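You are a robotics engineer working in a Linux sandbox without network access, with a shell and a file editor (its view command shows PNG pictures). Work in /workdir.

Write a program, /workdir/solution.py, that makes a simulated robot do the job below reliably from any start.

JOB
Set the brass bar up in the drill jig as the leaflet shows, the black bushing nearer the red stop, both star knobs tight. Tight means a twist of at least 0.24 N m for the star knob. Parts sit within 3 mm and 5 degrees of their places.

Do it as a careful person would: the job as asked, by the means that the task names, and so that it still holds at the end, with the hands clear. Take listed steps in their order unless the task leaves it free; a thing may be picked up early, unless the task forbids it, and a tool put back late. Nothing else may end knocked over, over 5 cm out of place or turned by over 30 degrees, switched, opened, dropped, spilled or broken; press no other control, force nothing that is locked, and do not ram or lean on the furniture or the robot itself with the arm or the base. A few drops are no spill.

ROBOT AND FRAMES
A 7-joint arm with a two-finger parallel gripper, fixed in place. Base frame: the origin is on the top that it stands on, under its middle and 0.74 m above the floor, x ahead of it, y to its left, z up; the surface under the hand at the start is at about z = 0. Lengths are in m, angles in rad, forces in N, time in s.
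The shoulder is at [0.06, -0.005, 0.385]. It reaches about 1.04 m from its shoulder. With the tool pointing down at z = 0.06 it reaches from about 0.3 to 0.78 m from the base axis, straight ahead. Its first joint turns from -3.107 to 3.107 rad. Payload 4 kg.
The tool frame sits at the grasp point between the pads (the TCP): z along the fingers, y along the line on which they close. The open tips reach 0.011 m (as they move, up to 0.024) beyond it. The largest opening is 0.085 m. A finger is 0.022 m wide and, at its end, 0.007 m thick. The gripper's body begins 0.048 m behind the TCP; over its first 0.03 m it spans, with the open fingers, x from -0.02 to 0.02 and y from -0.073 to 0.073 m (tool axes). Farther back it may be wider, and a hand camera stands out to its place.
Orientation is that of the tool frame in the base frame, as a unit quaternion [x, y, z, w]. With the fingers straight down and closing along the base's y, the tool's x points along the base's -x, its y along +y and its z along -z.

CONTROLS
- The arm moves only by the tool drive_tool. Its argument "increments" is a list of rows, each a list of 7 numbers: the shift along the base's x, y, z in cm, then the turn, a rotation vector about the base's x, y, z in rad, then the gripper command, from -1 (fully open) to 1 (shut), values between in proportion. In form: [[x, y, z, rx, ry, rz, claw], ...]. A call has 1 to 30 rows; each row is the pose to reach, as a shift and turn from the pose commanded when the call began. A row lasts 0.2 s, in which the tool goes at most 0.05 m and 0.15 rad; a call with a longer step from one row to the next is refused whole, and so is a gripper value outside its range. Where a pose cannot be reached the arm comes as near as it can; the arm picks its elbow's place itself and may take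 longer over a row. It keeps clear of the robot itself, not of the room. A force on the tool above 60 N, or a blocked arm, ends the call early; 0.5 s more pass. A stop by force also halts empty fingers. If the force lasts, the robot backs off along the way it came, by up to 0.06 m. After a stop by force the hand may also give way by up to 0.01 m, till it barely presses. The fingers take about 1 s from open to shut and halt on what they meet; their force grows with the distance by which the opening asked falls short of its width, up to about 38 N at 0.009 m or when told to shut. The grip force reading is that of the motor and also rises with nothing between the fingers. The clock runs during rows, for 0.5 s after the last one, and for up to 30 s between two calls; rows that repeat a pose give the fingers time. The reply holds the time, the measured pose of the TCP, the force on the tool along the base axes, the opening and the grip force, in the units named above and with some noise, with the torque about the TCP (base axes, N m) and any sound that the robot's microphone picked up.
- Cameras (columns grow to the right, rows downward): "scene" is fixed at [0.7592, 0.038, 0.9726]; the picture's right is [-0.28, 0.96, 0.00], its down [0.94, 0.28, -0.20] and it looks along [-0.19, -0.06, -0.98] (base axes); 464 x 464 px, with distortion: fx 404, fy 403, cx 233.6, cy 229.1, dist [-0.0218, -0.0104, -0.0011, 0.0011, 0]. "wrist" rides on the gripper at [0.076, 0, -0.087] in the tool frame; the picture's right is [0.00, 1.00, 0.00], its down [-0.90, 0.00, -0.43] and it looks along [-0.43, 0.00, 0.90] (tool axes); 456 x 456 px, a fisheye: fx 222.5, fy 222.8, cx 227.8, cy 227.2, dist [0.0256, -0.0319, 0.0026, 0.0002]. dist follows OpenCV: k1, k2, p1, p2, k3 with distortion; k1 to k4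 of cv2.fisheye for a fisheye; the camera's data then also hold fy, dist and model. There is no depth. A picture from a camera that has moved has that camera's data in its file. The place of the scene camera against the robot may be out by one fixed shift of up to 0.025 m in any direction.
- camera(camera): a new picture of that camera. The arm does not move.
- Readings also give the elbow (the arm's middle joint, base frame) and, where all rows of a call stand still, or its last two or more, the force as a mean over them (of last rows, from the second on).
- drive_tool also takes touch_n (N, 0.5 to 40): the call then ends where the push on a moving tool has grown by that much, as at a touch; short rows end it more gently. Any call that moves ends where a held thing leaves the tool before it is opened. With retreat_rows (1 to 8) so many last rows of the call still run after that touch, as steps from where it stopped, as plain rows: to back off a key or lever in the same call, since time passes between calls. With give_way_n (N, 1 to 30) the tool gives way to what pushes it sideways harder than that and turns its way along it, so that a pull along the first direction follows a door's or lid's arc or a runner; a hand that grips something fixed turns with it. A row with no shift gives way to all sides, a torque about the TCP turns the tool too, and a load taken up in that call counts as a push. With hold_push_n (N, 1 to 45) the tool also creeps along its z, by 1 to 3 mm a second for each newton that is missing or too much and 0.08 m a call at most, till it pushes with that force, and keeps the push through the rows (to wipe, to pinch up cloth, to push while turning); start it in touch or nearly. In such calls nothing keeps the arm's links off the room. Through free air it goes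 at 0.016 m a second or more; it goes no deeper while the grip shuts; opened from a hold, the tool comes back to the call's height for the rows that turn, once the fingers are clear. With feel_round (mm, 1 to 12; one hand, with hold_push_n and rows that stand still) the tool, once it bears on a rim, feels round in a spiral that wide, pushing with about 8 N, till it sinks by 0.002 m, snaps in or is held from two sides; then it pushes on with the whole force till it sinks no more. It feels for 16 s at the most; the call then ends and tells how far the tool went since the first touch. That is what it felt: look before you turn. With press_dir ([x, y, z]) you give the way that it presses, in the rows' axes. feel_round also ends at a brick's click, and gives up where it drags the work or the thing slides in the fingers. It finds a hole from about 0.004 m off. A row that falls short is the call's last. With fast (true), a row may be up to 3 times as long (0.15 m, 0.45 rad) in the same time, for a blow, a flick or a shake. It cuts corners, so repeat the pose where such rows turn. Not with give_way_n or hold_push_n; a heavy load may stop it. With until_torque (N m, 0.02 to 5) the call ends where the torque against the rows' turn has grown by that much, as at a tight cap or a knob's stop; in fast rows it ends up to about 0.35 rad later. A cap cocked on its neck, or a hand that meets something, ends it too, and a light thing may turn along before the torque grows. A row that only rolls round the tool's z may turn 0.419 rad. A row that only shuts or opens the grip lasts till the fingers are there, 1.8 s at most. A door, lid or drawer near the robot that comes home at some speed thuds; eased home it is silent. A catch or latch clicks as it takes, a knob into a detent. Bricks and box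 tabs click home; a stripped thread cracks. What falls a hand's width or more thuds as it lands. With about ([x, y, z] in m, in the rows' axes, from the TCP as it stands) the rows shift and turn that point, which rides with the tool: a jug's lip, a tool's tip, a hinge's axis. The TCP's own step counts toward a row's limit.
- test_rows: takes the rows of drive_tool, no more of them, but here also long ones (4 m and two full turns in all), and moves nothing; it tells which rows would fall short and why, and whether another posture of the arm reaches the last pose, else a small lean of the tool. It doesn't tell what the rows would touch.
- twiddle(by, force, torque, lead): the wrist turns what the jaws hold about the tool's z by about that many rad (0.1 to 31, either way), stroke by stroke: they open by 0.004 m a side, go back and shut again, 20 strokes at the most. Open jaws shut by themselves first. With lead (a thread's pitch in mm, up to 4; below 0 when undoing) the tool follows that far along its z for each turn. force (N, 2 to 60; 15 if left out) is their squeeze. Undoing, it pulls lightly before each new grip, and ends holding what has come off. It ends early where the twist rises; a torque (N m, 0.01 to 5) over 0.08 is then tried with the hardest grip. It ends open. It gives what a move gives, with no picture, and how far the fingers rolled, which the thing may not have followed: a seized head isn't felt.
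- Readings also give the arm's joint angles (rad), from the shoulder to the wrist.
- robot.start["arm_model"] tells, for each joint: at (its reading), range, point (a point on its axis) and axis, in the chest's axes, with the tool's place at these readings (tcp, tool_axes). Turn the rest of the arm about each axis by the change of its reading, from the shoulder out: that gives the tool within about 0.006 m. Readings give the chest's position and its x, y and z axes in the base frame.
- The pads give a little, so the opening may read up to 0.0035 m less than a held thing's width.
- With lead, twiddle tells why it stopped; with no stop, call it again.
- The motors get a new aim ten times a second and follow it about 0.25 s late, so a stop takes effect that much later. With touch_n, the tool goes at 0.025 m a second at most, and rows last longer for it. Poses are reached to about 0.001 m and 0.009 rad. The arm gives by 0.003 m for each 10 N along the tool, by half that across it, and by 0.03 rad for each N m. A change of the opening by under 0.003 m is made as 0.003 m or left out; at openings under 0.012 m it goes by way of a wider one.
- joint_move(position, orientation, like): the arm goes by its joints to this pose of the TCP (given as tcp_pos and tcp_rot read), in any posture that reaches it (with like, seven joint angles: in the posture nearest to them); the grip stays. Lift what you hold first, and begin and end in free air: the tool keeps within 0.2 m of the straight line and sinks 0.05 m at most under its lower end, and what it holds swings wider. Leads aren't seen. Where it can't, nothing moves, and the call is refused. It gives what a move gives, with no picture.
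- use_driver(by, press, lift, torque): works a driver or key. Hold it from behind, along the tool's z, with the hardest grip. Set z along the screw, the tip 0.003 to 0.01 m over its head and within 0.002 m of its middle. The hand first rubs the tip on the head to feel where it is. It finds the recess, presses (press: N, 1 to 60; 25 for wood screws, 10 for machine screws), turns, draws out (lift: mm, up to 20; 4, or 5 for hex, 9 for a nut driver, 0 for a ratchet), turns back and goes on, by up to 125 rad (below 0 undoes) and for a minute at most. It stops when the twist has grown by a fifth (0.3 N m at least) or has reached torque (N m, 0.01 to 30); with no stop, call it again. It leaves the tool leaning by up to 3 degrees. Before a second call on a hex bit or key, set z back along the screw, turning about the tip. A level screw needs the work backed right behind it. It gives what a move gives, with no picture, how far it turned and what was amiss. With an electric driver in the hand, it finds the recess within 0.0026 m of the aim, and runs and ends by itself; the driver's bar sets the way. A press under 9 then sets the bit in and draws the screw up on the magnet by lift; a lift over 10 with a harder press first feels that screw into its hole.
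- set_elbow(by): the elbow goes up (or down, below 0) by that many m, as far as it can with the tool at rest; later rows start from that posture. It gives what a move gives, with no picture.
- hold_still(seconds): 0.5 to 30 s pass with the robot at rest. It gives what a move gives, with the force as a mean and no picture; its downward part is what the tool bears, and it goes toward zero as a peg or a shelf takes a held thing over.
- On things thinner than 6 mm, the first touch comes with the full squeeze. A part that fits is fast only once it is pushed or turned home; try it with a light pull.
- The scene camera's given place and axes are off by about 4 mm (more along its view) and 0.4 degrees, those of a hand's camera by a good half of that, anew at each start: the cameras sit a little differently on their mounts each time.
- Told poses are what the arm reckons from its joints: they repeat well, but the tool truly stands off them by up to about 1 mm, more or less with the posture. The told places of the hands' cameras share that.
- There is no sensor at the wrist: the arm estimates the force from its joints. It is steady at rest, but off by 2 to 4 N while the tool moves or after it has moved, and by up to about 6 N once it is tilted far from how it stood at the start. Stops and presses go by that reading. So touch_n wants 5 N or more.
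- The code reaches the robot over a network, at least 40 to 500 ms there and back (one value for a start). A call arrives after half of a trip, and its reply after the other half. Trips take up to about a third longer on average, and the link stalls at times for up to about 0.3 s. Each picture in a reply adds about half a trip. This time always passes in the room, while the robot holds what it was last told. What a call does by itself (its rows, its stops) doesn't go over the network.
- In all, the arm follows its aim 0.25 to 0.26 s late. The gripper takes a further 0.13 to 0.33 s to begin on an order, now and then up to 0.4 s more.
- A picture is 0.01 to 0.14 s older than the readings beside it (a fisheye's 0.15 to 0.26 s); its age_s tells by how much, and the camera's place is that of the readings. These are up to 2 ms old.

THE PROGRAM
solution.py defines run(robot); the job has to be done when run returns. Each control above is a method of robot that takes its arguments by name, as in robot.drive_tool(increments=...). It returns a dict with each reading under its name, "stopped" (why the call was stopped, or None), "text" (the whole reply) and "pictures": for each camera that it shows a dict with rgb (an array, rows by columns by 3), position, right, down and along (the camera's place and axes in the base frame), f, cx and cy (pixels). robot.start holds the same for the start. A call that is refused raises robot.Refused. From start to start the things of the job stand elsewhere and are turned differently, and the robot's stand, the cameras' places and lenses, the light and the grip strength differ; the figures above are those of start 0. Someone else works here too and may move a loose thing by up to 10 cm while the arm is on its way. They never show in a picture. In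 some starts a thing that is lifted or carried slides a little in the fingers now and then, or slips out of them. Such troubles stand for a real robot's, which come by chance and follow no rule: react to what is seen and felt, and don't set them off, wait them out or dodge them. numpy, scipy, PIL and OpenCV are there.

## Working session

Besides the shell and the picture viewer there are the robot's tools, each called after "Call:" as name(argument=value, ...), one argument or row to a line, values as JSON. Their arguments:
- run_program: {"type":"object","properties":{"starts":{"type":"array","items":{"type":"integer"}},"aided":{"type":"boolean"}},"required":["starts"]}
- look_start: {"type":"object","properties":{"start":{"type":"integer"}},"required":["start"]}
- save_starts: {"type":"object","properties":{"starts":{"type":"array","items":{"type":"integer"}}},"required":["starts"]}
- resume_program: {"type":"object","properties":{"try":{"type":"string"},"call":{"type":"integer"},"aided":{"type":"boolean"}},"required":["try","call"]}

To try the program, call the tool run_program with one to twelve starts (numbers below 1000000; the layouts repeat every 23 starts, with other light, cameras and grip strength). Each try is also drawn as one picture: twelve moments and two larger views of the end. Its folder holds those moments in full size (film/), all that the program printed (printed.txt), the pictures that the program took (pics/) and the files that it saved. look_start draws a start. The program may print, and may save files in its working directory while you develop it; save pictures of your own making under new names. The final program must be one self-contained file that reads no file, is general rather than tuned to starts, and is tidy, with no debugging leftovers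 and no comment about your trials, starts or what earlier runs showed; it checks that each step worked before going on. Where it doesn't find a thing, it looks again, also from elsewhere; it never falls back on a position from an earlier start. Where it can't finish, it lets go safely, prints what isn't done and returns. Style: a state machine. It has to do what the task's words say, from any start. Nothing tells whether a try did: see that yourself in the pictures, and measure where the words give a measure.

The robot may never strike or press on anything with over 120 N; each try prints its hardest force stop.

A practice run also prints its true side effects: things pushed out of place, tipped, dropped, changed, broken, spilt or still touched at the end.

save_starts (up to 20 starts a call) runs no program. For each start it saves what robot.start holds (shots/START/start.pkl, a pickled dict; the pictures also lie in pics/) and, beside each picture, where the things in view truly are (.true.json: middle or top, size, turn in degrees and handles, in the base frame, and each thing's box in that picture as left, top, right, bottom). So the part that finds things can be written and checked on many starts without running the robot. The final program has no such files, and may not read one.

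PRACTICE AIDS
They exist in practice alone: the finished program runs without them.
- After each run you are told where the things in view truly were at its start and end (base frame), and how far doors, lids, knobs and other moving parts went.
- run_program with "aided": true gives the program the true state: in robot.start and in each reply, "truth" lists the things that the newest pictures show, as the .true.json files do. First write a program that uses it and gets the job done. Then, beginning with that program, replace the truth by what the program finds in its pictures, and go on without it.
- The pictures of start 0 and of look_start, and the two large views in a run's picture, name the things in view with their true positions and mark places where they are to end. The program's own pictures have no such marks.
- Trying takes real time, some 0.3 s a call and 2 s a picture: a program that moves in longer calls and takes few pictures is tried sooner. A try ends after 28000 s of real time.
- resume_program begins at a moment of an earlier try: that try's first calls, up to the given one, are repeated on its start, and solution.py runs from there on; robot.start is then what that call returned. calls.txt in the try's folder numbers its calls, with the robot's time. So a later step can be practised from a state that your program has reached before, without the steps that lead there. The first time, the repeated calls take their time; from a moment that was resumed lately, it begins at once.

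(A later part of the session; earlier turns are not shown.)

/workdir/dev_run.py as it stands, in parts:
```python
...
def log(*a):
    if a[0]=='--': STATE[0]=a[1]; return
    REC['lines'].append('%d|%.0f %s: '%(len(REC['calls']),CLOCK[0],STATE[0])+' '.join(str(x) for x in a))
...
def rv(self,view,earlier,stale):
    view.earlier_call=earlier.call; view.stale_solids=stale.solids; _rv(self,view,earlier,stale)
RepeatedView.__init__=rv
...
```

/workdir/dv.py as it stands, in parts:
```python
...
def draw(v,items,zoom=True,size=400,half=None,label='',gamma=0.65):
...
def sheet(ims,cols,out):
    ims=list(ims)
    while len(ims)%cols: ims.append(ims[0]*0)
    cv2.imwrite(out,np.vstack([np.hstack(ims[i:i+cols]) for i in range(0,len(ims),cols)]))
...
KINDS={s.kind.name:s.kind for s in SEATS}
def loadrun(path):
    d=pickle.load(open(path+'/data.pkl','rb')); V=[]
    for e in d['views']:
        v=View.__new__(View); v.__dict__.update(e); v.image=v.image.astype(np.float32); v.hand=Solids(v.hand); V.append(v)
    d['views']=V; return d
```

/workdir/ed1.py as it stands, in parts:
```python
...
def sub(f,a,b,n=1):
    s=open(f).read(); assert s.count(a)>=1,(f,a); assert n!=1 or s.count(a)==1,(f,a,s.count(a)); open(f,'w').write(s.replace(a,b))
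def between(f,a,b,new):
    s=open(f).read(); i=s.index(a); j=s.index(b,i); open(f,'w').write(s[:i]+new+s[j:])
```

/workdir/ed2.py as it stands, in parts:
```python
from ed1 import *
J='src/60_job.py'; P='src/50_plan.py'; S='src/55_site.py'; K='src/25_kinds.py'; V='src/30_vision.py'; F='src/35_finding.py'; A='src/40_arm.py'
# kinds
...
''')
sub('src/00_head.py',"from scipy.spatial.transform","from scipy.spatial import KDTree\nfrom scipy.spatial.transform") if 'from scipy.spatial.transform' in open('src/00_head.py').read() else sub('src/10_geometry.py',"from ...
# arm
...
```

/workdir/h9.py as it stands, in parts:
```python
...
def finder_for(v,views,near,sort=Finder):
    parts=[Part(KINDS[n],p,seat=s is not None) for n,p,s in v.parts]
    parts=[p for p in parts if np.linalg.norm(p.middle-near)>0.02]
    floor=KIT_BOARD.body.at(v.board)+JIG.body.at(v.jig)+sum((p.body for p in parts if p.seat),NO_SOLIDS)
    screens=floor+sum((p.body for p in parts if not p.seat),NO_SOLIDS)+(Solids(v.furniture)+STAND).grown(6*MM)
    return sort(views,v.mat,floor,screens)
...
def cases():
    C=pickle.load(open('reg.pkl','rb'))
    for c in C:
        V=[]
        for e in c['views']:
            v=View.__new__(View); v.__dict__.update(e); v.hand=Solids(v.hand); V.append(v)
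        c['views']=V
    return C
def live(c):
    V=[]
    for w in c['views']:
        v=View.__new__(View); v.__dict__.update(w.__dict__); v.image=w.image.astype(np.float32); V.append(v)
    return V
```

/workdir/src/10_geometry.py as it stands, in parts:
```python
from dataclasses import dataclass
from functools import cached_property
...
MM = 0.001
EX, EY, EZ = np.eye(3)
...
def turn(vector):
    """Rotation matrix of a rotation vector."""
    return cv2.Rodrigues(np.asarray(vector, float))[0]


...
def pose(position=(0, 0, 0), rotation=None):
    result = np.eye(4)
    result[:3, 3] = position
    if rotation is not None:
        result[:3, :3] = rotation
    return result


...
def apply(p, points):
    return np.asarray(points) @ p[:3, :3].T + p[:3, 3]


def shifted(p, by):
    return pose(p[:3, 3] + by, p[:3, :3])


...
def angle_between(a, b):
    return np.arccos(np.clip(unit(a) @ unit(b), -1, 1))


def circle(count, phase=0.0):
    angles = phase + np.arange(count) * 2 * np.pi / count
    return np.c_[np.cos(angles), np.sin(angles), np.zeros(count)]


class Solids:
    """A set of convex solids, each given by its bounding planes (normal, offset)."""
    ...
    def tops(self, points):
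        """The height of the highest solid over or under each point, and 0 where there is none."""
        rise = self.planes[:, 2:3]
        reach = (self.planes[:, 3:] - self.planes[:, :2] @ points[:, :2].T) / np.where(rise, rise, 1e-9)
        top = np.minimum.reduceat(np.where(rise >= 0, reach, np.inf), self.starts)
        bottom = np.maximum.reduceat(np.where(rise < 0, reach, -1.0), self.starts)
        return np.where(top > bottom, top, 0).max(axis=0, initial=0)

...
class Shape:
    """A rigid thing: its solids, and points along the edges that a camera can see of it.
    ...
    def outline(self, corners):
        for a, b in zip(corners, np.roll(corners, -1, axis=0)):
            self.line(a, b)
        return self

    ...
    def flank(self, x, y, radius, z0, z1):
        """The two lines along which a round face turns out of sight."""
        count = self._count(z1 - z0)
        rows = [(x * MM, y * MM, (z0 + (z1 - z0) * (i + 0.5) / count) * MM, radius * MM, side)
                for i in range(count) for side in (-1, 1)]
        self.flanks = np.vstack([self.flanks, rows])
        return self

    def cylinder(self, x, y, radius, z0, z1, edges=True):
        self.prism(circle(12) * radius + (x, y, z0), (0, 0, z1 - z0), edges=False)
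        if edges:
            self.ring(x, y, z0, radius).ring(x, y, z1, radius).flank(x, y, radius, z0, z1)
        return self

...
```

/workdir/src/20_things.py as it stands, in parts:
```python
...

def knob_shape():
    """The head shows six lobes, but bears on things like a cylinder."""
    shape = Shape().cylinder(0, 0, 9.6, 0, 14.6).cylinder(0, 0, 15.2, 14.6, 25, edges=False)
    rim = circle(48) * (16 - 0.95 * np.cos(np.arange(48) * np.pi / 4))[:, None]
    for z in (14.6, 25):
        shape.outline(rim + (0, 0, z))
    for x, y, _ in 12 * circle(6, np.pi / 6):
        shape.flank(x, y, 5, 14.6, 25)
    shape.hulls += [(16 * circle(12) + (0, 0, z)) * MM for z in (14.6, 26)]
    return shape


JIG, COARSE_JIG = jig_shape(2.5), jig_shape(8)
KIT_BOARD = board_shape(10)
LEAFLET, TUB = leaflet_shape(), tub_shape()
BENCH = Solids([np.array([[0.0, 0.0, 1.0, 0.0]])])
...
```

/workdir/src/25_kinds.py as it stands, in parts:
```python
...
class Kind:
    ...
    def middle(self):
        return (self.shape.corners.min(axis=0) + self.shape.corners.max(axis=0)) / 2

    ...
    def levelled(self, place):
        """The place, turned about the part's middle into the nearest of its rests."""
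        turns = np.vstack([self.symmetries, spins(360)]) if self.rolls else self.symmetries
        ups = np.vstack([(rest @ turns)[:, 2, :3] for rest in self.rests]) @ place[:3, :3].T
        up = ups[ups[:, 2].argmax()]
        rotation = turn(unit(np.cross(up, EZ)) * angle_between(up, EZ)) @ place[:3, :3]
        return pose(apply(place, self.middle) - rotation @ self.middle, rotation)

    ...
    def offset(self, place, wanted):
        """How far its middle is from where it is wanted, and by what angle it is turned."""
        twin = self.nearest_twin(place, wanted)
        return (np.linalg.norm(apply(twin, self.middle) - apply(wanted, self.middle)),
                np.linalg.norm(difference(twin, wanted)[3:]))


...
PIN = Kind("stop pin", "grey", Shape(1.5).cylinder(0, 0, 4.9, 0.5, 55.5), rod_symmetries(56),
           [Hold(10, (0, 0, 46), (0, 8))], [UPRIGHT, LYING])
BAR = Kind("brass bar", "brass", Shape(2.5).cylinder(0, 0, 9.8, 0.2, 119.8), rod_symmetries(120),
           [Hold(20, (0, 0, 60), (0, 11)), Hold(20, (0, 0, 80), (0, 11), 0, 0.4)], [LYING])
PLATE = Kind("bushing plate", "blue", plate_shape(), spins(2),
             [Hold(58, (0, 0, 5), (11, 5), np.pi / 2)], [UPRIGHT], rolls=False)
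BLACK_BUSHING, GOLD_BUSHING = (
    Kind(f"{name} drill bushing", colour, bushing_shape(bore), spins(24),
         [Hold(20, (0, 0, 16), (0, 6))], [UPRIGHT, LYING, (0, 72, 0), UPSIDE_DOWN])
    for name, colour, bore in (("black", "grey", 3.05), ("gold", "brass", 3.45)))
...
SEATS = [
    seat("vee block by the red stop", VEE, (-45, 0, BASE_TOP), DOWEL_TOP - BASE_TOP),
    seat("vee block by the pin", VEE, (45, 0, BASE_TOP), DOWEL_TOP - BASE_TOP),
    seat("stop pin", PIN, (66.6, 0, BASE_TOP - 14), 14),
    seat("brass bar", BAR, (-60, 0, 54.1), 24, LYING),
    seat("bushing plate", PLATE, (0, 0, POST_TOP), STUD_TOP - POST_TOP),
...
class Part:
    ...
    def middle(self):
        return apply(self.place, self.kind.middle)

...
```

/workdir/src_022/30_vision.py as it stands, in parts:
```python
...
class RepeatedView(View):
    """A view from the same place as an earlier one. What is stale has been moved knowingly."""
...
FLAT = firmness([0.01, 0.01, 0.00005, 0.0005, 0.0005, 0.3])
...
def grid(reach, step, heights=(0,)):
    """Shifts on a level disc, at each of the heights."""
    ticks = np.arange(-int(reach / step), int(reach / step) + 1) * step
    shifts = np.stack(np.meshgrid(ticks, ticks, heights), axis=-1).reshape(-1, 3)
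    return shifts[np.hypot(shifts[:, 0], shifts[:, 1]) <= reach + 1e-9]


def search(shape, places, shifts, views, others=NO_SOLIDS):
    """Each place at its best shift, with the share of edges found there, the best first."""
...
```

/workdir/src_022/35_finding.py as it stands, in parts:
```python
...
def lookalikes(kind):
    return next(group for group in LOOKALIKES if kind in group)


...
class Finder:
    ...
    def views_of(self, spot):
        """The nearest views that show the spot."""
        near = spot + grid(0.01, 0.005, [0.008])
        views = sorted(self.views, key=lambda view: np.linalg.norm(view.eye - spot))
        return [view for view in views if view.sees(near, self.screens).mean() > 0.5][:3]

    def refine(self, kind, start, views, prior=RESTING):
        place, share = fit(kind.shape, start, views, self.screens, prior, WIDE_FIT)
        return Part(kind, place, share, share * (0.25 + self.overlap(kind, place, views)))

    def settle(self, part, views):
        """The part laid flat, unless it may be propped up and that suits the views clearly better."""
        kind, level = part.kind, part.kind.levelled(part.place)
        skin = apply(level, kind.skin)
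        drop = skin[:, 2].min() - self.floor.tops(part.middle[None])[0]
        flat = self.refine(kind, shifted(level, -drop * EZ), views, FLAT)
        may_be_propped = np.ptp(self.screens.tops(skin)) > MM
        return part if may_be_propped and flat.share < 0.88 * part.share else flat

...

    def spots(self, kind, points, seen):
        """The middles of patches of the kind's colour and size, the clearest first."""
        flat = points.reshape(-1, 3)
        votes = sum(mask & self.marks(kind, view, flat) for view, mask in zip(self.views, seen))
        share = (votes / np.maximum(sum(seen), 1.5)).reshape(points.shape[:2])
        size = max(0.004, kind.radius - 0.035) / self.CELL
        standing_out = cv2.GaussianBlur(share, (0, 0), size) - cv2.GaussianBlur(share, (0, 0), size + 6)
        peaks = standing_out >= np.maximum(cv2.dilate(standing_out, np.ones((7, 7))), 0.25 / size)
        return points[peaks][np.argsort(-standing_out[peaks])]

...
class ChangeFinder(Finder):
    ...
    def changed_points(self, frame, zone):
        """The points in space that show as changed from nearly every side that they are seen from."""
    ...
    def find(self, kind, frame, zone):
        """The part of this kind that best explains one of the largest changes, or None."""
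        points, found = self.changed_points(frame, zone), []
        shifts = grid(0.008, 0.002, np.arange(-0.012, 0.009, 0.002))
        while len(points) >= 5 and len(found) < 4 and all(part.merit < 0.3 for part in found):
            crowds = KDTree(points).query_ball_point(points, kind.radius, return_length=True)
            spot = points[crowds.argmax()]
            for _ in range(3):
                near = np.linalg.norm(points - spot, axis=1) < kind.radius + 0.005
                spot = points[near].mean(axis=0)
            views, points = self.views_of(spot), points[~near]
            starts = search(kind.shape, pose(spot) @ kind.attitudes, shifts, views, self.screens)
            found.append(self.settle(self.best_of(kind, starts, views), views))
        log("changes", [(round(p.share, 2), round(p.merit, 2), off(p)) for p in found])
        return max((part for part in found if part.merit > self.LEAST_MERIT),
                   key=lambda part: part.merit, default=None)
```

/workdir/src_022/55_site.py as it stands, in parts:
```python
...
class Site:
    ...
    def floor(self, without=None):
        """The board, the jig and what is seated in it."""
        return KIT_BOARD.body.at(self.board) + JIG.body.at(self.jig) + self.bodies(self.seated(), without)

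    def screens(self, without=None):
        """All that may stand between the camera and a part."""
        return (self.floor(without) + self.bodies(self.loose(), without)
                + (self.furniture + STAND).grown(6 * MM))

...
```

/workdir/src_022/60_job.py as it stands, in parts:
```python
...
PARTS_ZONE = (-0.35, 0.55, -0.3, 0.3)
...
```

```bash
cd /workdir && export OMP_NUM_THREADS=1 OPENBLAS_NUM_THREADS=1; cat > e.py <<'E'
from ed1 import *
between('src/20_things.py','def knob_shape():','\n\nJIG, COARSE','''def knob_shape():
    """The head shows six lobes and a chamfer, but bears on things like a cylinder."""
    shape = Shape().cylinder(0, 0, 9.6, 0, 14).cylinder(0, 0, 15.2, 14, 24.3, edges=False)
    rim = circle(48) * (16 - 0.95 * np.cos(np.arange(48) * np.pi / 4))[:, None]
    shape.outline(rim + (0, 0, 14)).outline(rim + (0, 0, 24.3))
    for x, y, _ in 12 * circle(6, np.pi / 6):
        shape.flank(x, y, 5, 14, 24.3)
    shape.hulls += [(16 * circle(12) + (0, 0, z)) * MM for z in (14, 26)]
    return shape
''')
f='src/35_finding.py'
between(f,'    def settle(self','    def spots(','''    def may_be_propped(self, part):
        """Whether the part is on or beside something that could keep it from lying flat."""
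        skin = apply(part.place, part.kind.skin)
        return np.ptp(self.screens.tops(np.vstack([skin + by for by in 0.008 * circle(4)]))) > MM

    def settle(self, part, views):
        """The part laid flat, unless it may be propped up and that suits the views clearly better."""
        kind, level = part.kind, part.kind.levelled(part.place)
        drop = apply(level, kind.skin)[:, 2].min() - self.floor.tops(part.middle[None])[0]
        flat = self.refine(kind, shifted(level, -drop * EZ), views, FLAT)
        if flat.share < 0.85 * part.share and self.may_be_propped(part):
            return part
        distance, angle = kind.offset(flat.place, part.place)
        return replace(part, place=flat.place) if distance < 0.003 and angle < 0.12 else flat

    def best_of(self, kind, starts, views):
        starts = sorted(starts, key=lambda start: -start[1])[:7]
        return max((self.refine(kind, start, views) for start, _ in starts), key=lambda part: part.merit)

    def resting_near(self, kind, spot, views):
        """The part of this kind, in any of its rests, that suits the views best near the spot."""
        ground = self.floor.tops(spot + grid(0.01, 0.005))
        heights = np.unique([ground.min(), ground.mean(), ground.max()])
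        shifts = grid(0.008 + kind.radius / 4, 0.002, heights - heights[0])
        foot = pose((*spot[:2], heights[0]))
        starts = [start for guesses in kind.guesses
                  for start in search(kind.shape, foot @ guesses, shifts, views, self.screens)[:2]]
        return self.best_of(kind, starts, views)

    def leaning_near(self, kind, spot, views):
        """The part of this kind, at any slant, that suits the views best near the spot."""
        shifts = grid(0.008 + kind.radius / 8, 0.002, np.arange(-0.012, 0.011, 0.002))
        starts = search(kind.shape, pose(spot) @ kind.attitudes, shifts, views, self.screens)
        return self.best_of(kind, starts, views)

    def identify(self, kinds, spot, last_seen=None):
        """The part of one of these kinds that suits the views best near the spot."""
        views = self.views_of(spot)
        found = [self.resting_near(kind, spot, views) for kind in kinds]
        if last_seen:
            found.append(self.refine(last_seen.kind, last_seen.place, views))
            if self.may_be_propped(last_seen):
                found.append(self.leaning_near(last_seen.kind, spot, views))
        return max((self.settle(part, views) for part in found), key=lambda part: part.merit)

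''')
between(f,'        points, found = self.changed_points','        while len(points)','        points, found = self.changed_points(frame, zone), []\n')
between(f,'            starts = search(kind.shape, pose(spot) @ kind.attitudes, shifts, views, self.screens)\n            found.append','        log("changes"','''            found += [self.settle(near(kind, spot, views), views)
                      for near in (self.resting_near, self.leaning_near)]
''')
sub(f,'len(found) < 4','len(found) < 8')
sub(f,'''                near = np.linalg.norm(points - spot, axis=1) < kind.radius + 0.005
                spot = points[near].mean(axis=0)
            views, points = self.views_of(spot), points[~near]''','''                within = np.linalg.norm(points - spot, axis=1) < kind.radius + 0.005
                spot = points[within].mean(axis=0)
            views, points = self.views_of(spot), points[~within]''')
sub('src/10_geometry.py','from dataclasses import dataclass','from dataclasses import dataclass, replace')
E
python e.py; cat > r4.py <<'E'
# recognition over the regression set: prints only what is wrong or marginal
from h9 import *
sel=eval(sys.argv[1]) if len(sys.argv)>1 else (lambda c:True)
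n=0; t0=time.time(); E=[]
for c in cases():
    t=c['truth']
    if not sel(c): continue
    V=live(c); part=Part(KINDS[c['prior'][0]],c['prior'][1]); f=finder_for(V[0],V,part.middle); kind=part.kind
    if kind is PIN: continue
    p=f.identify([k for k in lookalikes(kind) if k is not PIN],part.middle,part); n+=1
    T=[u for w in V for u in w.truth if u['name'] in KINDS and 'centre' in u]; t=min(T,key=lambda u:np.linalg.norm(u['centre']-p.middle),default=None)
    d=np.linalg.norm(p.middle-t['centre'])*1000 if t else 999
    tag='%s %3d %-11.11s'%(c['run'][5:],c['call'],p.kind.name)
    if d>15:
        if p.merit>0.15 or c['truth']: print(tag,'nothing there; merit %.2f'%p.merit, c['truth'] and c['truth']['name'])
        continue
    tilt=np.degrees(angle_between(p.place[:3,2],EZ)); e=0 if p.kind is BAR else abs(min(tilt,180-tilt)-t['tilt']) if p.kind is PLATE else abs(tilt-t['tilt'])
    E.append((d,e,p.merit))
    if d>2.2 or e>5 or p.merit<0.22 or t['name']!=p.kind.name: print(tag,'true %-10.10s t%3d z%.0f err %.1f/%.0f share %.2f merit %.2f'%(t['name'],t['tilt'],t['centre'][2]*1000,d,e,p.share,p.merit),flush=True)
print(n,np.mean(E,0),time.time()-t0)
E
cat > r5.py <<'E'
# the change finder on all recorded comparisons
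from h9 import *
builtins.log=print
for run in sys.argv[1:]:
    d=loadrun(run); by={v.call:v for v in d['views']}; G=[]
    for v in d['views']:
        if v.state=='compare' and hasattr(v,'earlier_call'):
            if not G or v.call-G[-1][-1].call>8: G.append([])
            G[-1].append(v)
    for V in G:
        line=[l for l in d['lines'] if '==' in l and int(l.split('|')[0])<=V[0].call][-1]; kind=next(s.kind for s in SEATS if s.name==line.split('== ')[1])
        T=[np.array(t['centre']) for v in V for t in v.truth if t['name']==kind.name and 'centre' in t]
        builtins.off=lambda p: round(min([np.linalg.norm(p.middle-t) for t in T]+[.999])*1000,1)
        R=[RepeatedView(v,by[v.earlier_call],Solids(v.stale_solids)) for v in V]; t0=time.time()
        print(run[5:],V[0].call,kind.name,end=' '); finder_for(V[0],R,np.ones(3),ChangeFinder).find(kind,V[0].board,PARTS_ZONE)
E
time python r5.py runs/022_start{8,22,33,35,36}
```

```text
022_start8 367 black drill bushing changes [(np.float64(0.54), np.float64(0.41), np.float64(0.4)), (np.float64(0.54), np.float64(0.41), np.float64(0.4))]
022_start22 87 vee block changes [(np.float64(0.37), np.float64(0.36), np.float64(1.7)), (np.float64(0.37), np.float64(0.36), np.float64(1.7))]
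022_start33 152 stop pin changes [(np.float64(0.43), np.float64(0.35), np.float64(10.7)), (np.float64(0.42), np.float64(0.34), np.float64(10.7))]
022_start33 285 bushing plate changes [(np.float64(0.57), np.float64(0.57), np.float64(0.7)), (np.float64(0.58), np.float64(0.57), np.float64(0.7))]
022_start33 617 star knob changes [(np.float64(0.49), np.float64(0.28), np.float64(0.4)), (np.float64(0.5), np.float64(0.28), np.float64(0.4)), (np.float64(0.2), np.float64(0.12), np.float64(68.9)), (np.float64(0.22), np.float64(0.1), np.float64(52.3)), (np.float64(0.0), np.float64(0.0), np.float64(188.8)), (np.float64(0.0), np.float64(0.0), np.float64(196.5)), (np.float64(0.3), np.float64(0.23), np.float64(89.2)), (np.float64(0.32), np.float64(0.24), np.float64(82.8))]
022_start33 756 star knob changes [(np.float64(0.42), np.float64(0.29), np.float64(1.3)), (np.float64(0.44), np.float64(0.31), np.float64(1.2))]
022_start35 223 bushing plate changes [(np.float64(0.25), np.float64(0.2), np.float64(15.4)), (np.float64(0.54), np.float64(0.5), np.float64(1.1))]
022_start35 322 black drill bushing changes [(np.float64(0.44), np.float64(0.28), np.float64(1.1)), (np.float64(0.42), np.float64(0.27), np.float64(1.1)), (np.float64(0.21), np.float64(0.15), np.float64(207.7)), (np.float64(0.2), np.float64(0.13), np.float64(204.5)), (np.float64(0.0), np.float64(0.0), np.float64(295.3)), (np.float64(0.0), np.float64(0.0), np.float64(297.2)), (np.float64(0.0), np.float64(0.0), np.float64(321.1)), (np.float64(0.0), np.float64(0.0), np.float64(322.9))]
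022_start35 367 black drill bushing changes [(np.float64(0.11), np.float64(0.05), np.float64(127.4)), (np.float64(0.14), np.float64(0.07), np.float64(122.3)), (np.float64(0.12), np.float64(0.06), np.float64(166.4)), (np.float64(0.12), np.float64(0.07), np.float64(165.2)), (np.float64(0.34), np.float64(0.27), np.float64(1.1)), (np.float64(0.34), np.float64(0.27), np.float64(1.1)), (np.float64(0.12), np.float64(0.06), np.float64(115.5)), (np.float64(0.12), np.float64(0.06), np.float64(127.7))]
022_start35 415 black drill bushing changes [(np.float64(0.24), np.float64(0.12), np.float64(3.8)), (np.float64(0.16), np.float64(0.08), np.float64(10.8)), (np.float64(0.17), np.float64(0.08), np.float64(33.8)), (np.float64(0.13), np.float64(0.07), np.float64(33.2)), (np.float64(0.12), np.float64(0.06), np.float64(40.0)), (np.float64(0.12), np.float64(0.06), np.float64(44.8)), (np.float64(0.16), np.float64(0.08), np.float64(8.9)), (np.float64(0.16), np.float64(0.09), np.float64(12.1))]
022_start36 79 vee block changes [(np.float64(0.38), np.float64(0.3), np.float64(1.8)), (np.float64(0.38), np.float64(0.3), np.float64(1.8))]
022_start36 263 stop pin changes [(np.float64(0.04), np.float64(0.01), np.float64(246.3)), (np.float64(0.04), np.float64(0.01), np.float64(248.0)), (np.float64(0.44), np.float64(0.45), np.float64(0.9)), (np.float64(0.44), np.float64(0.44), np.float64(0.9))]
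022_start36 333 stop pin changes [(np.float64(0.25), np.float64(0.08), np.float64(300.4)), (np.float64(0.19), np.float64(0.06), np.float64(300.3)), (np.float64(0.41), np.float64(0.3), np.float64(3.0)), (np.float64(0.35), np.float64(0.29), np.float64(3.0))]
022_start36 737 star knob changes [(np.float64(0.03), np.float64(0.02), np.float64(219.9)), (np.float64(0.08), np.float64(0.05), np.float64(206.6)), (np.float64(0.06), np.float64(0.04), np.float64(199.4)), (np.float64(0.08), np.float64(0.05), np.float64(187.1)), (np.float64(0.03), np.float64(0.02), np.float64(224.4)), (np.float64(0.03), np.float64(0.02), np.float64(224.8)), (np.float64(0.2), np.float64(0.12), np.float64(69.1)), (np.float64(0.18), np.float64(0.12), np.float64(71.9))]
real	6m7.022s
user	4m44.045s
sys	1m22.956s
```

```bash
cd /workdir && export OMP_NUM_THREADS=1 OPENBLAS_NUM_THREADS=1; timeout 570 python r4.py "lambda c: c['run'][5:8] in ('022',) or not c['truth'] or c['truth']['tilt']>3"
```

```text
016_start4 431 star knob   true star knob  t 90 z16 err 1.1/0 share 0.18 merit 0.16
016_start4 438 star knob   true star knob  t 90 z16 err 0.4/0 share 0.23 merit 0.21
016_start4 450 star knob   true star knob  t 90 z16 err 1.1/0 share 0.21 merit 0.20
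016_start4 462 star knob   true star knob  t 90 z16 err 1.0/0 share 0.19 merit 0.18
017_start16  90 vee block   true vee block  t 15 z20 err 1.3/0 share 0.22 merit 0.17
017_start2 439 star knob   true star knob  t 63 z14 err 0.3/0 share 0.31 merit 0.18
018_start9 176 brass bar   true brass bar  t 50 z16 err 6.4/0 share 0.32 merit 0.34
```

```bash
cd /workdir && export OMP_NUM_THREADS=1 OPENBLAS_NUM_THREADS=1; cat > r6.py <<'E'
from h9 import *
d=loadrun('runs/022_start35'); by={v.call:v for v in d['views']}
V=[v for v in d['views'] if v.state=='compare' and 412<v.call<440]
R=[RepeatedView(v,by[v.earlier_call],Solids(v.stale_solids)) for v in V]
f=finder_for(V[0],R,np.ones(3),ChangeFinder); t=[t for t in V[-1].truth if t['name']=='black drill bushing'][0]; c=np.array(t['centre'])
P=f.changed_points(V[0].board,PARTS_ZONE); print(len(P), np.sum(np.linalg.norm(P-c,axis=1)<0.02), (P[np.linalg.norm(P-c,axis=1)<0.02].mean(0)-c)*1000)
W=f.views_of(c); print([w.call for w in W]); p=f.refine(BLACK_BUSHING,pose(c+(0,0,.011),turn(np.pi*EY)),W); print(p.share,p.merit,(p.middle-c)*1000)
q=f.resting_near(BLACK_BUSHING,c,W); print(q.share,q.merit,(q.middle-c)*1000)
ims=[]
for w in W:
    ims.append(draw(w,[(BLACK_BUSHING.shape,p.place,f.screens)],size=300,half=45))
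for w in W:
    w.image=np.dstack([w.changed*200.]*3); ims.append(draw(w,[(BLACK_BUSHING.shape,p.place,f.screens)],size=300,half=45))
sheet(ims,3,'o.png')
for k in KINDS.values(): print(k.name,len(k.attitudes))
E
python r6.py
```

```text
3287 386 [2.24 0.43 1.39]
[436, 433, 415]
0.42861599841397174 0.2099119376847913 [-0.04  0.66  0.27]
0.42918523526827396 0.21019071778523163 [-0.04  0.65  0.27]
vee block 573
stop pin 51
brass bar 130
bushing plate 1122
black drill bushing 66
gold drill bushing 66
star knob 146
```

View /workdir/o.png

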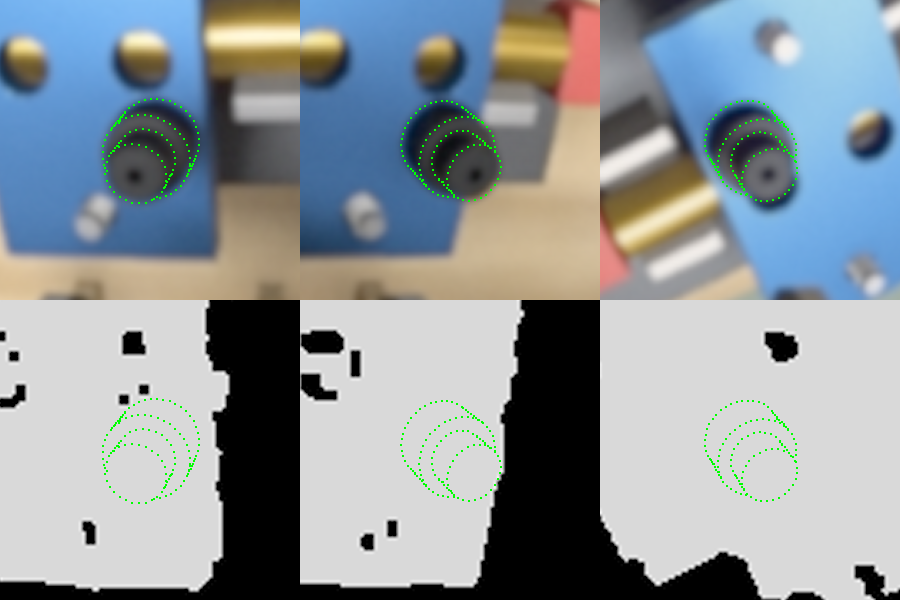

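```bash
cd /workdir && export OMP_NUM_THREADS=1 OPENBLAS_NUM_THREADS=1; cat > r7.py <<'E'
from h9 import *
d=loadrun('runs/022_start35'); by={v.call:v for v in d['views']}; ims=[]
for c in (433,436):
    v=by[c]; e=by[v.earlier_call]; print(c,e.call,e.state,len(v.stale_solids)); r=RepeatedView(v,e,Solids(v.stale_solids))
    ims+=[e.image[:,:,::-1].astype(np.uint8),v.image[:,:,::-1].astype(np.uint8),np.dstack([r.changed*200]*3).astype(np.uint8)]
sheet(ims,3,'o.png')
E
python r7.py; grep "==" runs/022_start35/log.txt
```

```text
433 297 choose 2
436 300 choose 2
47|95 choose: == vee block by the red stop
85|198 choose: == vee block by the pin
121|265 choose: == stop pin
160|340 choose: == brass bar
194|408 choose: == bushing plate
293|631 choose: == black bushing
```

View /workdir/o.png

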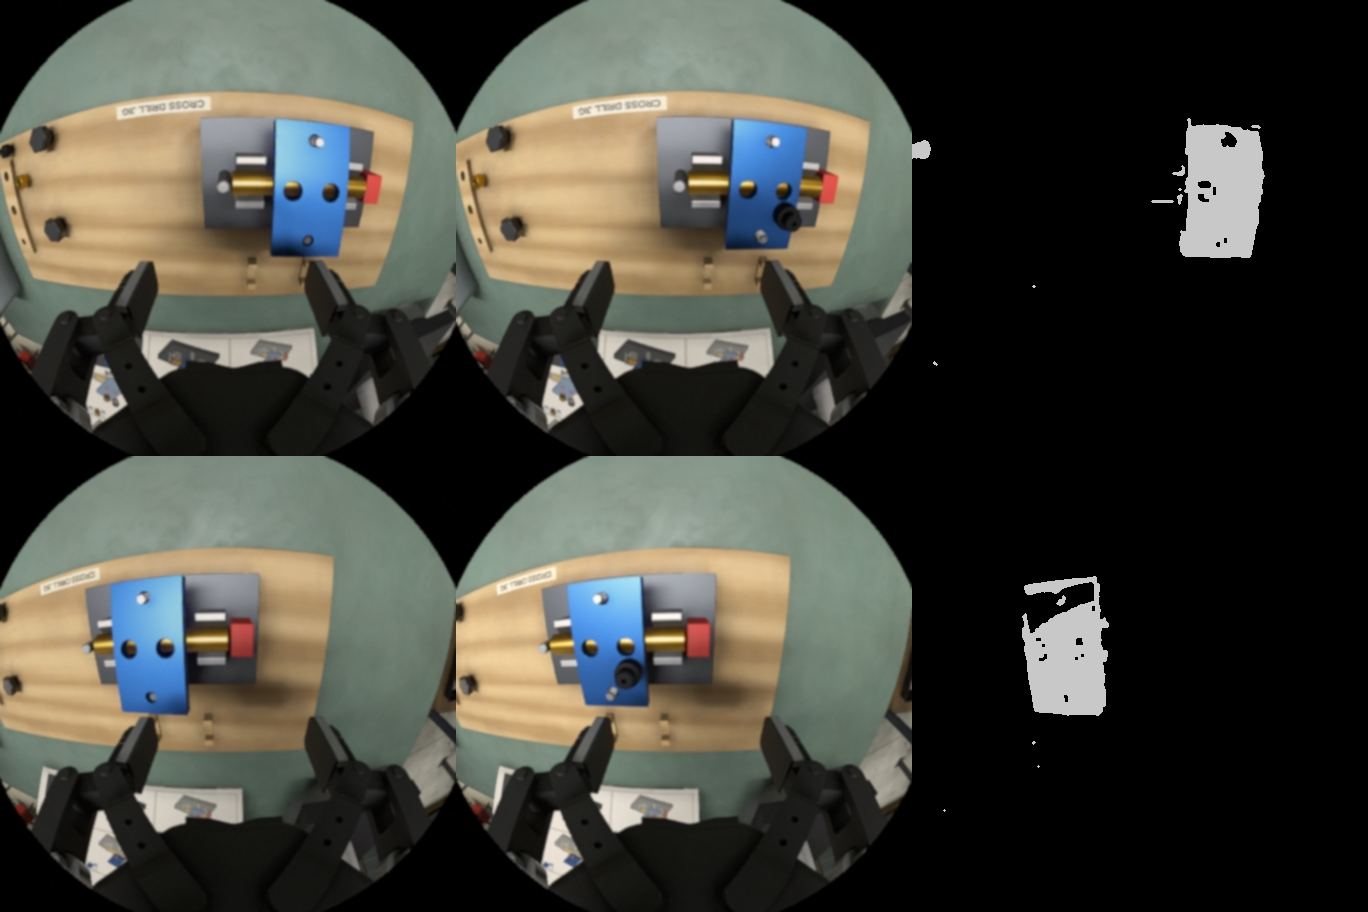

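```bash
cd /workdir && awk -F'|' '$1>=244 && $1<=301' runs/022_start35/log.txt | cut -c1-190; echo; awk -F'|' '$1>=430 && $1<=800' runs/022_start33/log.txt | grep -v "stroke\|jig\|held\|step\|found \[\]" | cut -c1-150 | head -70
```

```text
244|504 compare: changes [(0.41, 0.38, 'T[-2.   0.8 -0.5]/17')]
251|544 inspect: inspect bushing plate [108.1 -58.4  30.4] [  95.2 -139.5  -20.5] 0.64 0.75 T[ 0.   0.3 -0.5]/17
251|544 inspect: found []
251|544 inspect: home? 129.4 166.2 0.0
254|559 drag: drag [24.  0.  0.] [-0.   0.1 -2.8  2.   0.   0. ] [0.4 0.6 2.1] None
255|562 drag: dragged [23.9  0.3 -3.3  2.   0.   0. ] [ 1.  -1.4 -0.8] None
263|575 inspect: inspect bushing plate [106.1 -56.1   8.9] [ 4.3 -1.2 67.3] 0.27 0.27 T[ -0.4   1.9 -12.2]/17
263|575 inspect: found []
263|575 inspect: TROUBLE the bushing plate is not where it seemed to be
270|586 inspect: inspect bushing plate [105.9 -56.1  12.8] [ 7.7  0.7 67.5] 0.24 0.25 T[-0.4  1.7 -8.4]/17
270|586 inspect: found []
270|586 inspect: home? 131.3 67.8 0.0
270|586 plan_grasp: plan 0.28 direct open 0.076 tilts [7.3 0.1] grip [ 0.   0.  19.9] [ 127.3 -127.3   -0. ]
275|597 pick: hover [  0.3   0.3   0.    0.    0.  -22.6] 0.2
276|600 pick: at grasp [ 0.3 -0.1  0.   4.3  4.9  2.9] None [0.8 1.8 1.8]
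277|602 pick: closed 0.0584 20.9 [0.8 2.  2.1]
278|604 lift: lift 0.0584 [ 0.8  1.5 -0.5] None
284|614 align: held [ 0.1  0.   0.  -0.2  0.  -0.4] 0.08 0.0584 T[-0.3  1.4 -7.4]/11
284|614 align: jig [-0.1  0.3 -0.  -0.   0.  -1.2] 0.55
284|614 align: step [  0.4   0.1 -21.8   4.4  -2.4   0. ]
287|618 align: held [-0.3  0.2 -0.  -0.1  0.7 -0.1] 0.1 0.0584 T[-0.2  1.5 -8.1]/11
287|618 align: jig [ 0.4 -0.3 -0.  -0.   0.   1.1] 0.6
287|618 align: step [ 0.8 -1.3 -0.1  5.  -2.2  1.4]
289|625 insert: down [0. 0. 0.] [ 0.1  0.6 -0.9 -6.4  0.8 -1.4] [1.5 3.5 2.7] None 0.0584
293|631 release: jig [-0.4  0.2  0.  -0.1 -0.   2.5] 0.57
293|631 release: seated 0.19 T[ 0.2  2.  -7. ]/9
293|631 release: home? 1.2 0.9 0.0
293|631 choose: == black bushing
300|641 choose: jig [ 0.1  0.2 -0.  -0.   0.1  0. ] 0.43

431|973 insert: down [1.  1.7 0. ] [ 0.4  0.5  8.6 -5.1 -0.7  3.5] [-0.3 -0.4  0. ] stopped in row 8: th 0.0324
434|979 insert: down [-2. -0.  0.] [ 0.   0.   8.7  5.6 -2.1 -6.4] [-1.2  0.2  1.5] stopped in row 8: th 0.0324
437|984 insert: down [2. 0. 0.] [-0.7 -1.1  9.4 -2.3  0.1  3.5] [-0.2 -2.6  1.1] stopped in row 8: th 0.0324
440|989 insert: down [ 2.  -3.5  0. ] [ 0.8  1.4  9.9 -2.3  0.1  3.5] [-0.7 -0.5  1. ] stopped in row 7: th 0.0324
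443|995 insert: down [-2.   3.5  0. ] [-0.4 -0.7  8.7  3.1  1.6 -3.7] [-0.6 -0.1  2. ] stopped in row 8: th 0.0324
444|996 insert: TROUBLE the star knob does not go into its seat
453|1010 insert: down [0. 0. 0.] [ 1.1 -0.1  8.4  4.   3.3 -3.4] [0.4 1.3 0.5] stopped in row 6: th 0.0324
456|1016 insert: down [ 1.  -1.7  0. ] [-0.8 -0.2 10.1 -4.2  1.   5.5] [-1.   0.1  0.8] stopped in row 8: th 0.0324
459|1021 insert: down [-1.   1.7  0. ] [-0.2 -0.3 10.9  4.3 -8.4 -3.5] [0.8 0.3 1.3] stopped in row 7: th 0.0324
462|1026 insert: down [-1.  -1.7  0. ] [  1.5   1.1  11.1   1.3 -13.6  -0.7] [ 3.3  0.  -1.7] stopped in row 5: th 0.0324
465|1031 insert: down [1.  1.7 0. ] [-1.7 -0.6 12.7 -6.2 13.7  5.5] [-0.9  0.4  0.2] stopped in row 6: th 0.0324
468|1036 insert: down [-2. -0.  0.] [ 0.3  0.  12.5  2.3  4.3 -3.4] [-0.8  0.1  0.4] stopped in row 6: th 0.0324
471|1041 insert: down [2. 0. 0.] [-1.1 -0.4 11.3 -1.  -5.4 -5.2] [-3.3  0.1  1.9] stopped in row 6: th 0.0324
474|1046 insert: down [ 2.  -3.5  0. ] [ 1.2  0.2 12.6 -3.9  5.5  3.8] [0.1 1.1 1.1] stopped in row 6: th 0.0324
477|1051 insert: down [-2.   3.5  0. ] [-0.1 -0.2 12.7  7.2 -3.2  3.7] [-1.  -0.5  1.4] stopped in row 6: th 0.0324
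478|1053 insert: TROUBLE the star knob does not go into its seat
480|1058 carry: INJECT drop at [161.9  11.   88.6]
482|1062 carry: TROUBLE injected drop of the star knob
489|1075 inspect: inspect star knob [440.1  25.3  -1.3] [ 0.6 -0.5 25. ] 0.33 0.31 T[-0.1 -0.5 -1.8]/0
489|1075 plan_grasp: plan 0.12 direct open 0.05 tilts [10.3 10.1] grip [-3.5  0.  38.5] [-122.   122.   -10.7]
493|1085 pick: hover [-0.1  0.1  0.   0.   0.   2.4] 0.29
494|1088 pick: at grasp [ 0.3  0.2 -0.1 -0.9  0.3 -2.6] None [-0.1  1.   0. ]
495|1091 pick: closed 0.0324 37.5 [-0.3  1.1  0.2]
495|1091 pick: home? 446.9 0.7 0.0
496|1093 lift: lift 0.0324 [-0.5 -0.8 -1.9] None
505|1110 insert: down [0. 0. 0.] [ 0.4 -0.1  6.3  3.9  2.2 -1.6] [0.  1.3 1. ] stopped in row 9: th 0.0324
505|1110 start_thread: window 2.7 2.7 6.3
606|1394 release: seated 0.4 T[-1.3 -0.4 -0.8]/0
606|1394 release: home? 0.5 0.3 0.0
606|1394 choose: == second star knob
638|1468 compare: changes [(0.37, 0.22, 'T[ 0.9  0.2 -0.6]/0'), (0.24, 0.15, 'T[ 12.5   7.  -53. ]/0'), (0.0, 0.0, 'T[ 32.9 181.  -73.5]/0'), (0.32, 0
646|1525 inspect: inspect star knob [ 26.7 -23.3  34.9] [ 45.1 -44.7 -81.4] 0.3 0.16 T[ 16.9 -61.6 -46.6]/0
667|1588 survey: found [('star ', 0.5, 0.42, 'T[-0.4 -0.4 -0.6]/0')]
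673|1612 inspect: inspect star knob [158.5  12.4   6. ] [ 0.1  0.  16.3] 0.26 0.24 T[-0.6 -0.  -0.6]/0
673|1612 plan_grasp: plan 0.02 direct open 0.05 tilts [0.  0.1] grip [ 0.   0.  38.8] [  0. 180.   0.]
677|1630 pick: hover [-0.2 -0.3 -0.  -0.  -0.  -3.1] 0.28
678|1633 pick: at grasp [-0.2  0.4 -0.2  2.   0.3  2.8] None [-1.2  0.   0.3]
679|1636 pick: closed 0.0324 37.8 [-1.2 -0.   0.7]
679|1636 pick: home? 180.6 0.0 0.0
680|1638 lift: lift 0.0324 [-0.2 -0.8 -0.6] None
688|1655 insert: INJECT miss [-2. -1.  0.]
690|1660 insert: down [0. 0. 0.] [-0.2 -0.2  9.   2.9 -1.5 -2.1] [-0.9 -0.2  1.2] stopped in row 9: th 0.0324
693|1666 insert: down [ 1.  -1.7  0. ] [-0.1 -0.   8.9 -3.3 -0.2 -2.1] [-0.1  0.3  1.5] stopped in row 8: th 0.0324
696|1671 insert: down [-1.   1.7  0. ] [ 0.5  0.   8.9 -3.3 -0.2  6.9] [-0.4  0.1  1. ] stopped in row 8: th 0.0324
699|1676 insert: down [-1.  -1.7  0. ] [-0.7  0.5  8.9  6.6  1.  -2.1] [-0.6  0.2  1.8] stopped in row 8: th 0.0324
702|1682 insert: down [1.  1.7 0. ] [ 1.2 -0.9  8.6 -4.3 -2.  -2.1] [-0.5  0.4  1.4] stopped in row 8: th 0.0324
705|1687 insert: down [-2. -0.  0.] [-1.1  0.3  9.  -4.3 -2.  -2.1] [-1.6  0.1  0.7] stopped in row 8: th 0.0324
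708|1692 insert: down [2. 0. 0.] [ 0.9 -0.2  8.1  8.8  9.   5.1] [ 0.2 -0.5  0.4] stopped in row 7: th 0.0324
711|1698 insert: down [ 2.  -3.4  0. ] [-0.5  0.8  9.4  1.9 -3.2 -4.8] [-1.1  0.3  1.7] stopped in row 8: th 0.0324
714|1703 insert: down [-2.   3.4  0. ] [-0.5 -0.1  9.4 -7.1 -2.7  4.1] [-0.3 -0.6  1.1] stopped in row 8: th 0.0324
715|1705 insert: TROUBLE the star knob does not go into its seat
724|1720 insert: down [0. 0. 0.] [ 0.2  0.1  9.   1.9 -2.8  2.4] [-0.4 -0.5  1.4] stopped in row 9: th 0.0324
727|1725 insert: down [ 1.  -1.7  0. ] [ 0.2 -0.1  9.6  0.6  7.1 -6.5] [0.1 0.7 0.3] stopped in row 8: th 0.0324
730|1731 insert: down [-1.   1.7  0. ] [ 0.6 -0.6  9.3  1.9 -2.8  2.4] [-0.1 -0.1  0.7] stopped in row 9: th 0.0324
733|1736 insert: down [-1.  -1.7  0. ] [-1.1  0.7  9.8 -6.  -0.6  4.2] [-0.1  0.5  1. ] stopped in row 8: th 0.0324
736|1742 insert: down [1.  1.7 0. ] [-0.2 -2.   8.5  0.9 -4.6 -4.8] [-0.9 -3.3  0.5] stopped in row 9: th 0.0324
739|1747 insert: down [-2. -0.  0.] [ 0.6  1.7 10.1  1.6  8.8  5.1] [-1.1  1.   0.2] stopped in row 8: th 0.0324
742|1753 insert: down [2. 0. 0.] [-1.1 -0.4  8.8 -0.1 -6.3 -4.8] [-1.9 -0.7  1.5] stopped in row 7: th 0.0324
745|1758 insert: down [ 2.  -3.4  0. ] [ 0.7  0.8 10.6  2.1  1.6  4.2] [-0.3 -0.1  2.6] stopped in row 8: th 0.0324
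748|1764 insert: down [-2.   3.4  0. ] [ 0.3 -0.6 10.5  2.1  1.6 -4.8] [0.5 0.6 1.8] stopped in row 8: th 0.0324
749|1765 insert: TROUBLE the star knob does not go into its seat
777|1822 compare: changes [(0.38, 0.28, 'T[ 0.7 -2.  -0.5]/62'), (0.0, 0.0, 'T[149.3 -16.6 -67.7]/0'), (0.0, 0.0, 'T[169.8 -17.8 -67.1]/0'), (0.03, 0.
784|1844 inspect: inspect star knob [-152.6 -157.7    8.3] [-91.4   4.4 149.2] 0.25 0.21 T[ 0.  -0.7 -1.1]/62
784|1844 plan_grasp: plan 0.72 direct open 0.05 tilts [53.  10.1] grip [-3.5  0.  38.5] [  0. 170.   0.]
789|1857 pick: hover [-0.2 -0.3  0.  -0.  -0.   0.9] 0.19
790|1861 pick: at grasp [-0.1  0.1  0.4 -0.2 -1.4  1.3] None [-0.4 -0.3 -0.3]
791|1863 pick: closed 0.0319 37.7 [-0.5 -0.3 -0.2]
791|1863 pick: home? 214.9 63.0 0.0
792|1865 lift: lift 0.0319 [ 0.7  0.3 -2.1] None
```

```bash
cd /workdir && sed -n '/    def insert/,/    def release/p' src_018/60_job.py; cat > k1.py <<'E'
import glob,re
for f in sorted(glob.glob('runs/0[12]*/log.txt')):
    if int(f[5:8])<16: continue
    seat=''; out=[]
    for l in open(f):
        if '==' in l: seat=l
        if 'knob' in seat:
            m=re.search(r'insert: (down|felt|INJECT miss|\w+) (.*)',l)
            if m:
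                b=re.findall(r'\[(.*?)\]',m[2])
                if m[1]=='INJECT miss': out.append('MISS'); continue
                v=[x for x in b if len(x.split())==6]
                out.append(m[1][0]+(v[0].split()[2] if v else '?'))
            if 'window' in l: out.append('|')
    print(f[5:-8],' '.join(out))
E
python k1.py; awk -F'|' '$1>=395 && $1<=430' runs/022_start33/log.txt | cut -c1-150
```

```text
    def insert(self):
        arm, seat = self.arm, self.seat
        left = THREAD_LENGTH if seat.kind is KNOB else 0.5 * MM
        arm.move(shifted(self.seated_tool, (seat.depth + 0.004) * EZ), touch_n=TOUCH)
        for spiral in (0, 3, 5):
            if spiral:
                arm.drive(np.zeros((3, 6)), hold_push_n=15, feel_round=spiral, press_dir=[0, 0, -1])
                log("feel", difference(arm.pose, self.seated_tool) * 1000, arm.force, str(arm.stopped)[:70])
                self.seated_tool = pose((*arm.pose[:2, 3], self.seated_tool[2, 3]), arm.pose[:3, :3])
                arm.move(shifted(arm.pose, 0.002 * EZ))
            arm.move(shifted(self.seated_tool, -0.003 * EZ), stride=0.0015, touch_n=TOUCH)
            log("down", difference(arm.pose, self.seated_tool) * 1000, arm.force, str(arm.stopped)[:20], arm.opening)
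            if not self.is_holding():
                break
            short = arm.pose[2, 3] - self.seated_tool[2, 3] - left
            if short < 1.3 * MM:
                return self.start_thread if seat.kind is KNOB else self.release
            if spiral and short < min(seat.depth - left - 2.5 * MM, 8 * MM):
                # It has entered its seat, but has slid in the fingers or sticks.
                self.let_go()
                self.setbacks += 1
                return self.inspect
        self.misses += 1
        raise Trouble(f"the {seat.kind.name} does not go into its seat")

    def release(self):
016_start0 d6.5 | d6.8 |
016_start1 d5.8 | d5.5 |
016_start2 
016_start4 d6.4 | d6.4 |
016_start5 
016_start6 d6.5 | d6.5 |
017_start11 
017_start14 d7.1 | d6.2 |
017_start16 d6.1 | d5.6 |
017_start2 d6.3 | d6. |
017_start21 d6.9 | d6.4 |
017_start5 d7. | d6.5 |
018_start11 d6.7 | d6.9 |
018_start20 d6.1 | d6.8 |
018_start22 d6.4 |
018_start7 d6.8 | d6.1 |
018_start8 
018_start9 d6.5 | d6.5 |
022_start22 
022_start26 
022_start33 MISS d8.9 d8.5 d8.7 d9. d8.6 d8.7 d9.4 d9.9 d8.7 T? d8.4 d10.1 d10.9 d11.1 d12.7 d12.5 d11.3 d12.6 d12.7 T? d6.3 | MISS d9. d8.9 d8.9 d8.9 d8.6 d9. d8.1 d9.4 d9.4 T? d9. d9.6 d9.3 d9.8 d8.5 d10.1 d8.8 d10.6 d10.5 T? d7.1 |
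022_start35 
022_start36 d7.8 |
022_start8 d7.6 | MISS d7.6 |
396|900 choose: jig [-0.1 -0.3  0.   0.   0.   1.8] 0.5
402|914 inspect: inspect star knob [ 308.8 -141.    -0.2] [ 0.1 -0.  45.7] 0.18 0.17 T[-1.4 -0.6 -0.4]/0
402|914 inspect: found []
402|914 plan_grasp: plan 0.02 direct open 0.05 tilts [0.  0.1] grip [ 0.   0.  38.8] [  0. 180.   0.]
406|924 pick: hover [-0.1 -0.4 -0.  -0.  -0.  -2.4] 0.28
407|927 pick: at grasp [-0.   0.1 -0.1  1.5 -3.7  6.2] None [0.  0.5 1.3]
408|929 pick: closed 0.0324 37.2 [0.3 0.5 1.7]
408|929 pick: home? 365.2 0.0 0.0
409|932 lift: lift 0.0324 [ 0.2  0.1 -2. ] None
414|942 align: held [-0.   0.2  0.   0.   0.1 -0.1] 0.3 0.0324 T[ 1.3 -1.1 -0.5]/0
414|942 align: jig [ 0.5  0.  -0.  -0.   0.   2.1] 0.52
414|942 align: step [  0.7   0.4 -22.1   7.1   4.1  12.1]
417|947 align: held [-0.   0.4  0.  -0.   0.  -0.1] 0.31 0.0324 T[ 0.5 -1.3 -0. ]/0
417|947 align: jig [-0.2  0.2 -0.  -0.   0.   0.4] 0.53
417|947 align: step [ 0.3 -0.1  0.4  4.3  3.4  5.4]
417|947 insert: INJECT miss [-1.6  2.2  0. ]
419|952 insert: down [0. 0. 0.] [-0.2  0.   8.9 -4.3 -3.4 -5.4] [-0.8 -0.9 -0.8] stopped in row 9: th 0.0324
422|957 insert: down [ 1.  -1.7  0. ] [ 0.7 -0.5  8.5  4.1  3.3  6.3] [ 0.1 -0.1  0.3] stopped in row 9: th 0.0324
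425|962 insert: down [-1.   1.7  0. ] [-0.2  0.1  8.7  4.1  3.3 -3.7] [0.7 0.6 1.2] stopped in row 7: th 0.0324
428|968 insert: down [-1.  -1.7  0. ] [-0.4 -0.1  9.  -3.3 -1.7  1.8] [-0.8 -0.7  1.3] stopped in row 8: th 0.0324
```

```bash
cd /workdir && cat > k1.py <<'E'
import glob,re,sys
for f in sorted(glob.glob('runs/%s*/log.txt'%sys.argv[1])):
    out=[]
    for l in open(f):
        if '==' in l: out.append('['+l.split('== ')[1].strip()[:14]+']')
        m=re.search(r'insert: (down|INJECT miss) (.*)',l)
        if m:
            b=re.findall(r'\[(.*?)\]',m[2])
            if m[1]=='INJECT miss': out.append('MISS(%s)'%','.join(b[0].split()[:2])); continue
            out.append([x for x in b if len(x.split())==6][0].split()[2])
        if 'TROUBLE' in l and 'insert' in l: out.append('FAIL')
        m=re.search(r'align: held .*?\] ([\d.]+) ',l)
        if m: held=m[1]
        m=re.search(r'seated ([\d.]+)',l)
        if m: out.append('(h%s s%s)'%(held,m[1]))
    print(f[5:-8],' '.join(out))
E
python k1.py 022
```

```text
022_start22 [vee block by t] 0.3 (h0.53 s0.55) [vee block by t] 6.7 5.6 7.5 6.4 6.9 6.8 6.8 1. (h0.14 s0.22)
022_start26 [vee block by t]
022_start33 [vee block by t] 0.4 (h0.44 s0.5) [vee block by t] 0.5 (h0.46 s0.48) [stop pin] -2.5 (h0.24 s0.31) [brass bar] 0.7 (h0.37 s0.46) [bushing plate] [black bushing] -0.4 (h0.18 s0.42) [gold bushing] 8. 8.2 -0.4 (h0.21 s0.26) [first star kno] MISS(-1.6,2.2) 8.9 8.5 8.7 9. 8.6 8.7 9.4 9.9 8.7 FAIL 8.4 10.1 10.9 11.1 12.7 12.5 11.3 12.6 12.7 FAIL 6.3 (h0.32 s0.4) [second star kn] MISS(-2.,-1.) 9. 8.9 8.9 8.9 8.6 9. 8.1 9.4 9.4 FAIL 9. 9.6 9.3 9.8 8.5 10.1 8.8 10.6 10.5 FAIL 7.1 (h0.21 s0.37)
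022_start35 [vee block by t] MISS(-2.6,-0.7) 7.9 0.2 (h0.34 s0.45) [vee block by t] 0.3 (h0.28 s0.44) [stop pin] 0.4 (h0.18 s0.24) [brass bar] 0.1 (h0.3 s0.35) [bushing plate] -0.9 (h0.1 s0.19) [black bushing]
022_start36 [vee block by t] -0.2 (h0.3 s0.44) [vee block by t] -0.5 (h0.14 s0.44) [stop pin] 1.6 (h0.22 s0.26) [brass bar] -0.2 (h0.38 s0.38) [bushing plate] -0.4 (h0.44 s0.57) [black bushing] MISS(-1.5,-2.) 8.4 8.7 8.1 8.5 -1.1 (h0.23 s0.38) [gold bushing] -0.2 (h0.3 s0.43) [first star kno] 7.8 (h0.14 s0.4) [second star kn]
022_start8 [vee block by t] 0.8 (h0.43 s0.5) [vee block by t] MISS(2.4,-0.8) 9.2 9. 8.8 9.1 1.1 (h0.32 s0.37) [stop pin] 0.6 (h0.21 s0.29) [brass bar] 0.1 (h0.38 s0.49) [bushing plate] MISS(-1.5,-2.) 24. 23.9 24. 24.1 23.3 23.8 23.8 23.9 23.9 FAIL 23.6 4.8 4.7 [black bushing] -0. (h0.32 s0.5) [gold bushing] -1.2 (h0.34 s0.39) [first star kno] 7.6 (h0.31 s0.49) [second star kn] MISS(0.5,-1.8) 7.6 (h0.24 s0.37)
```

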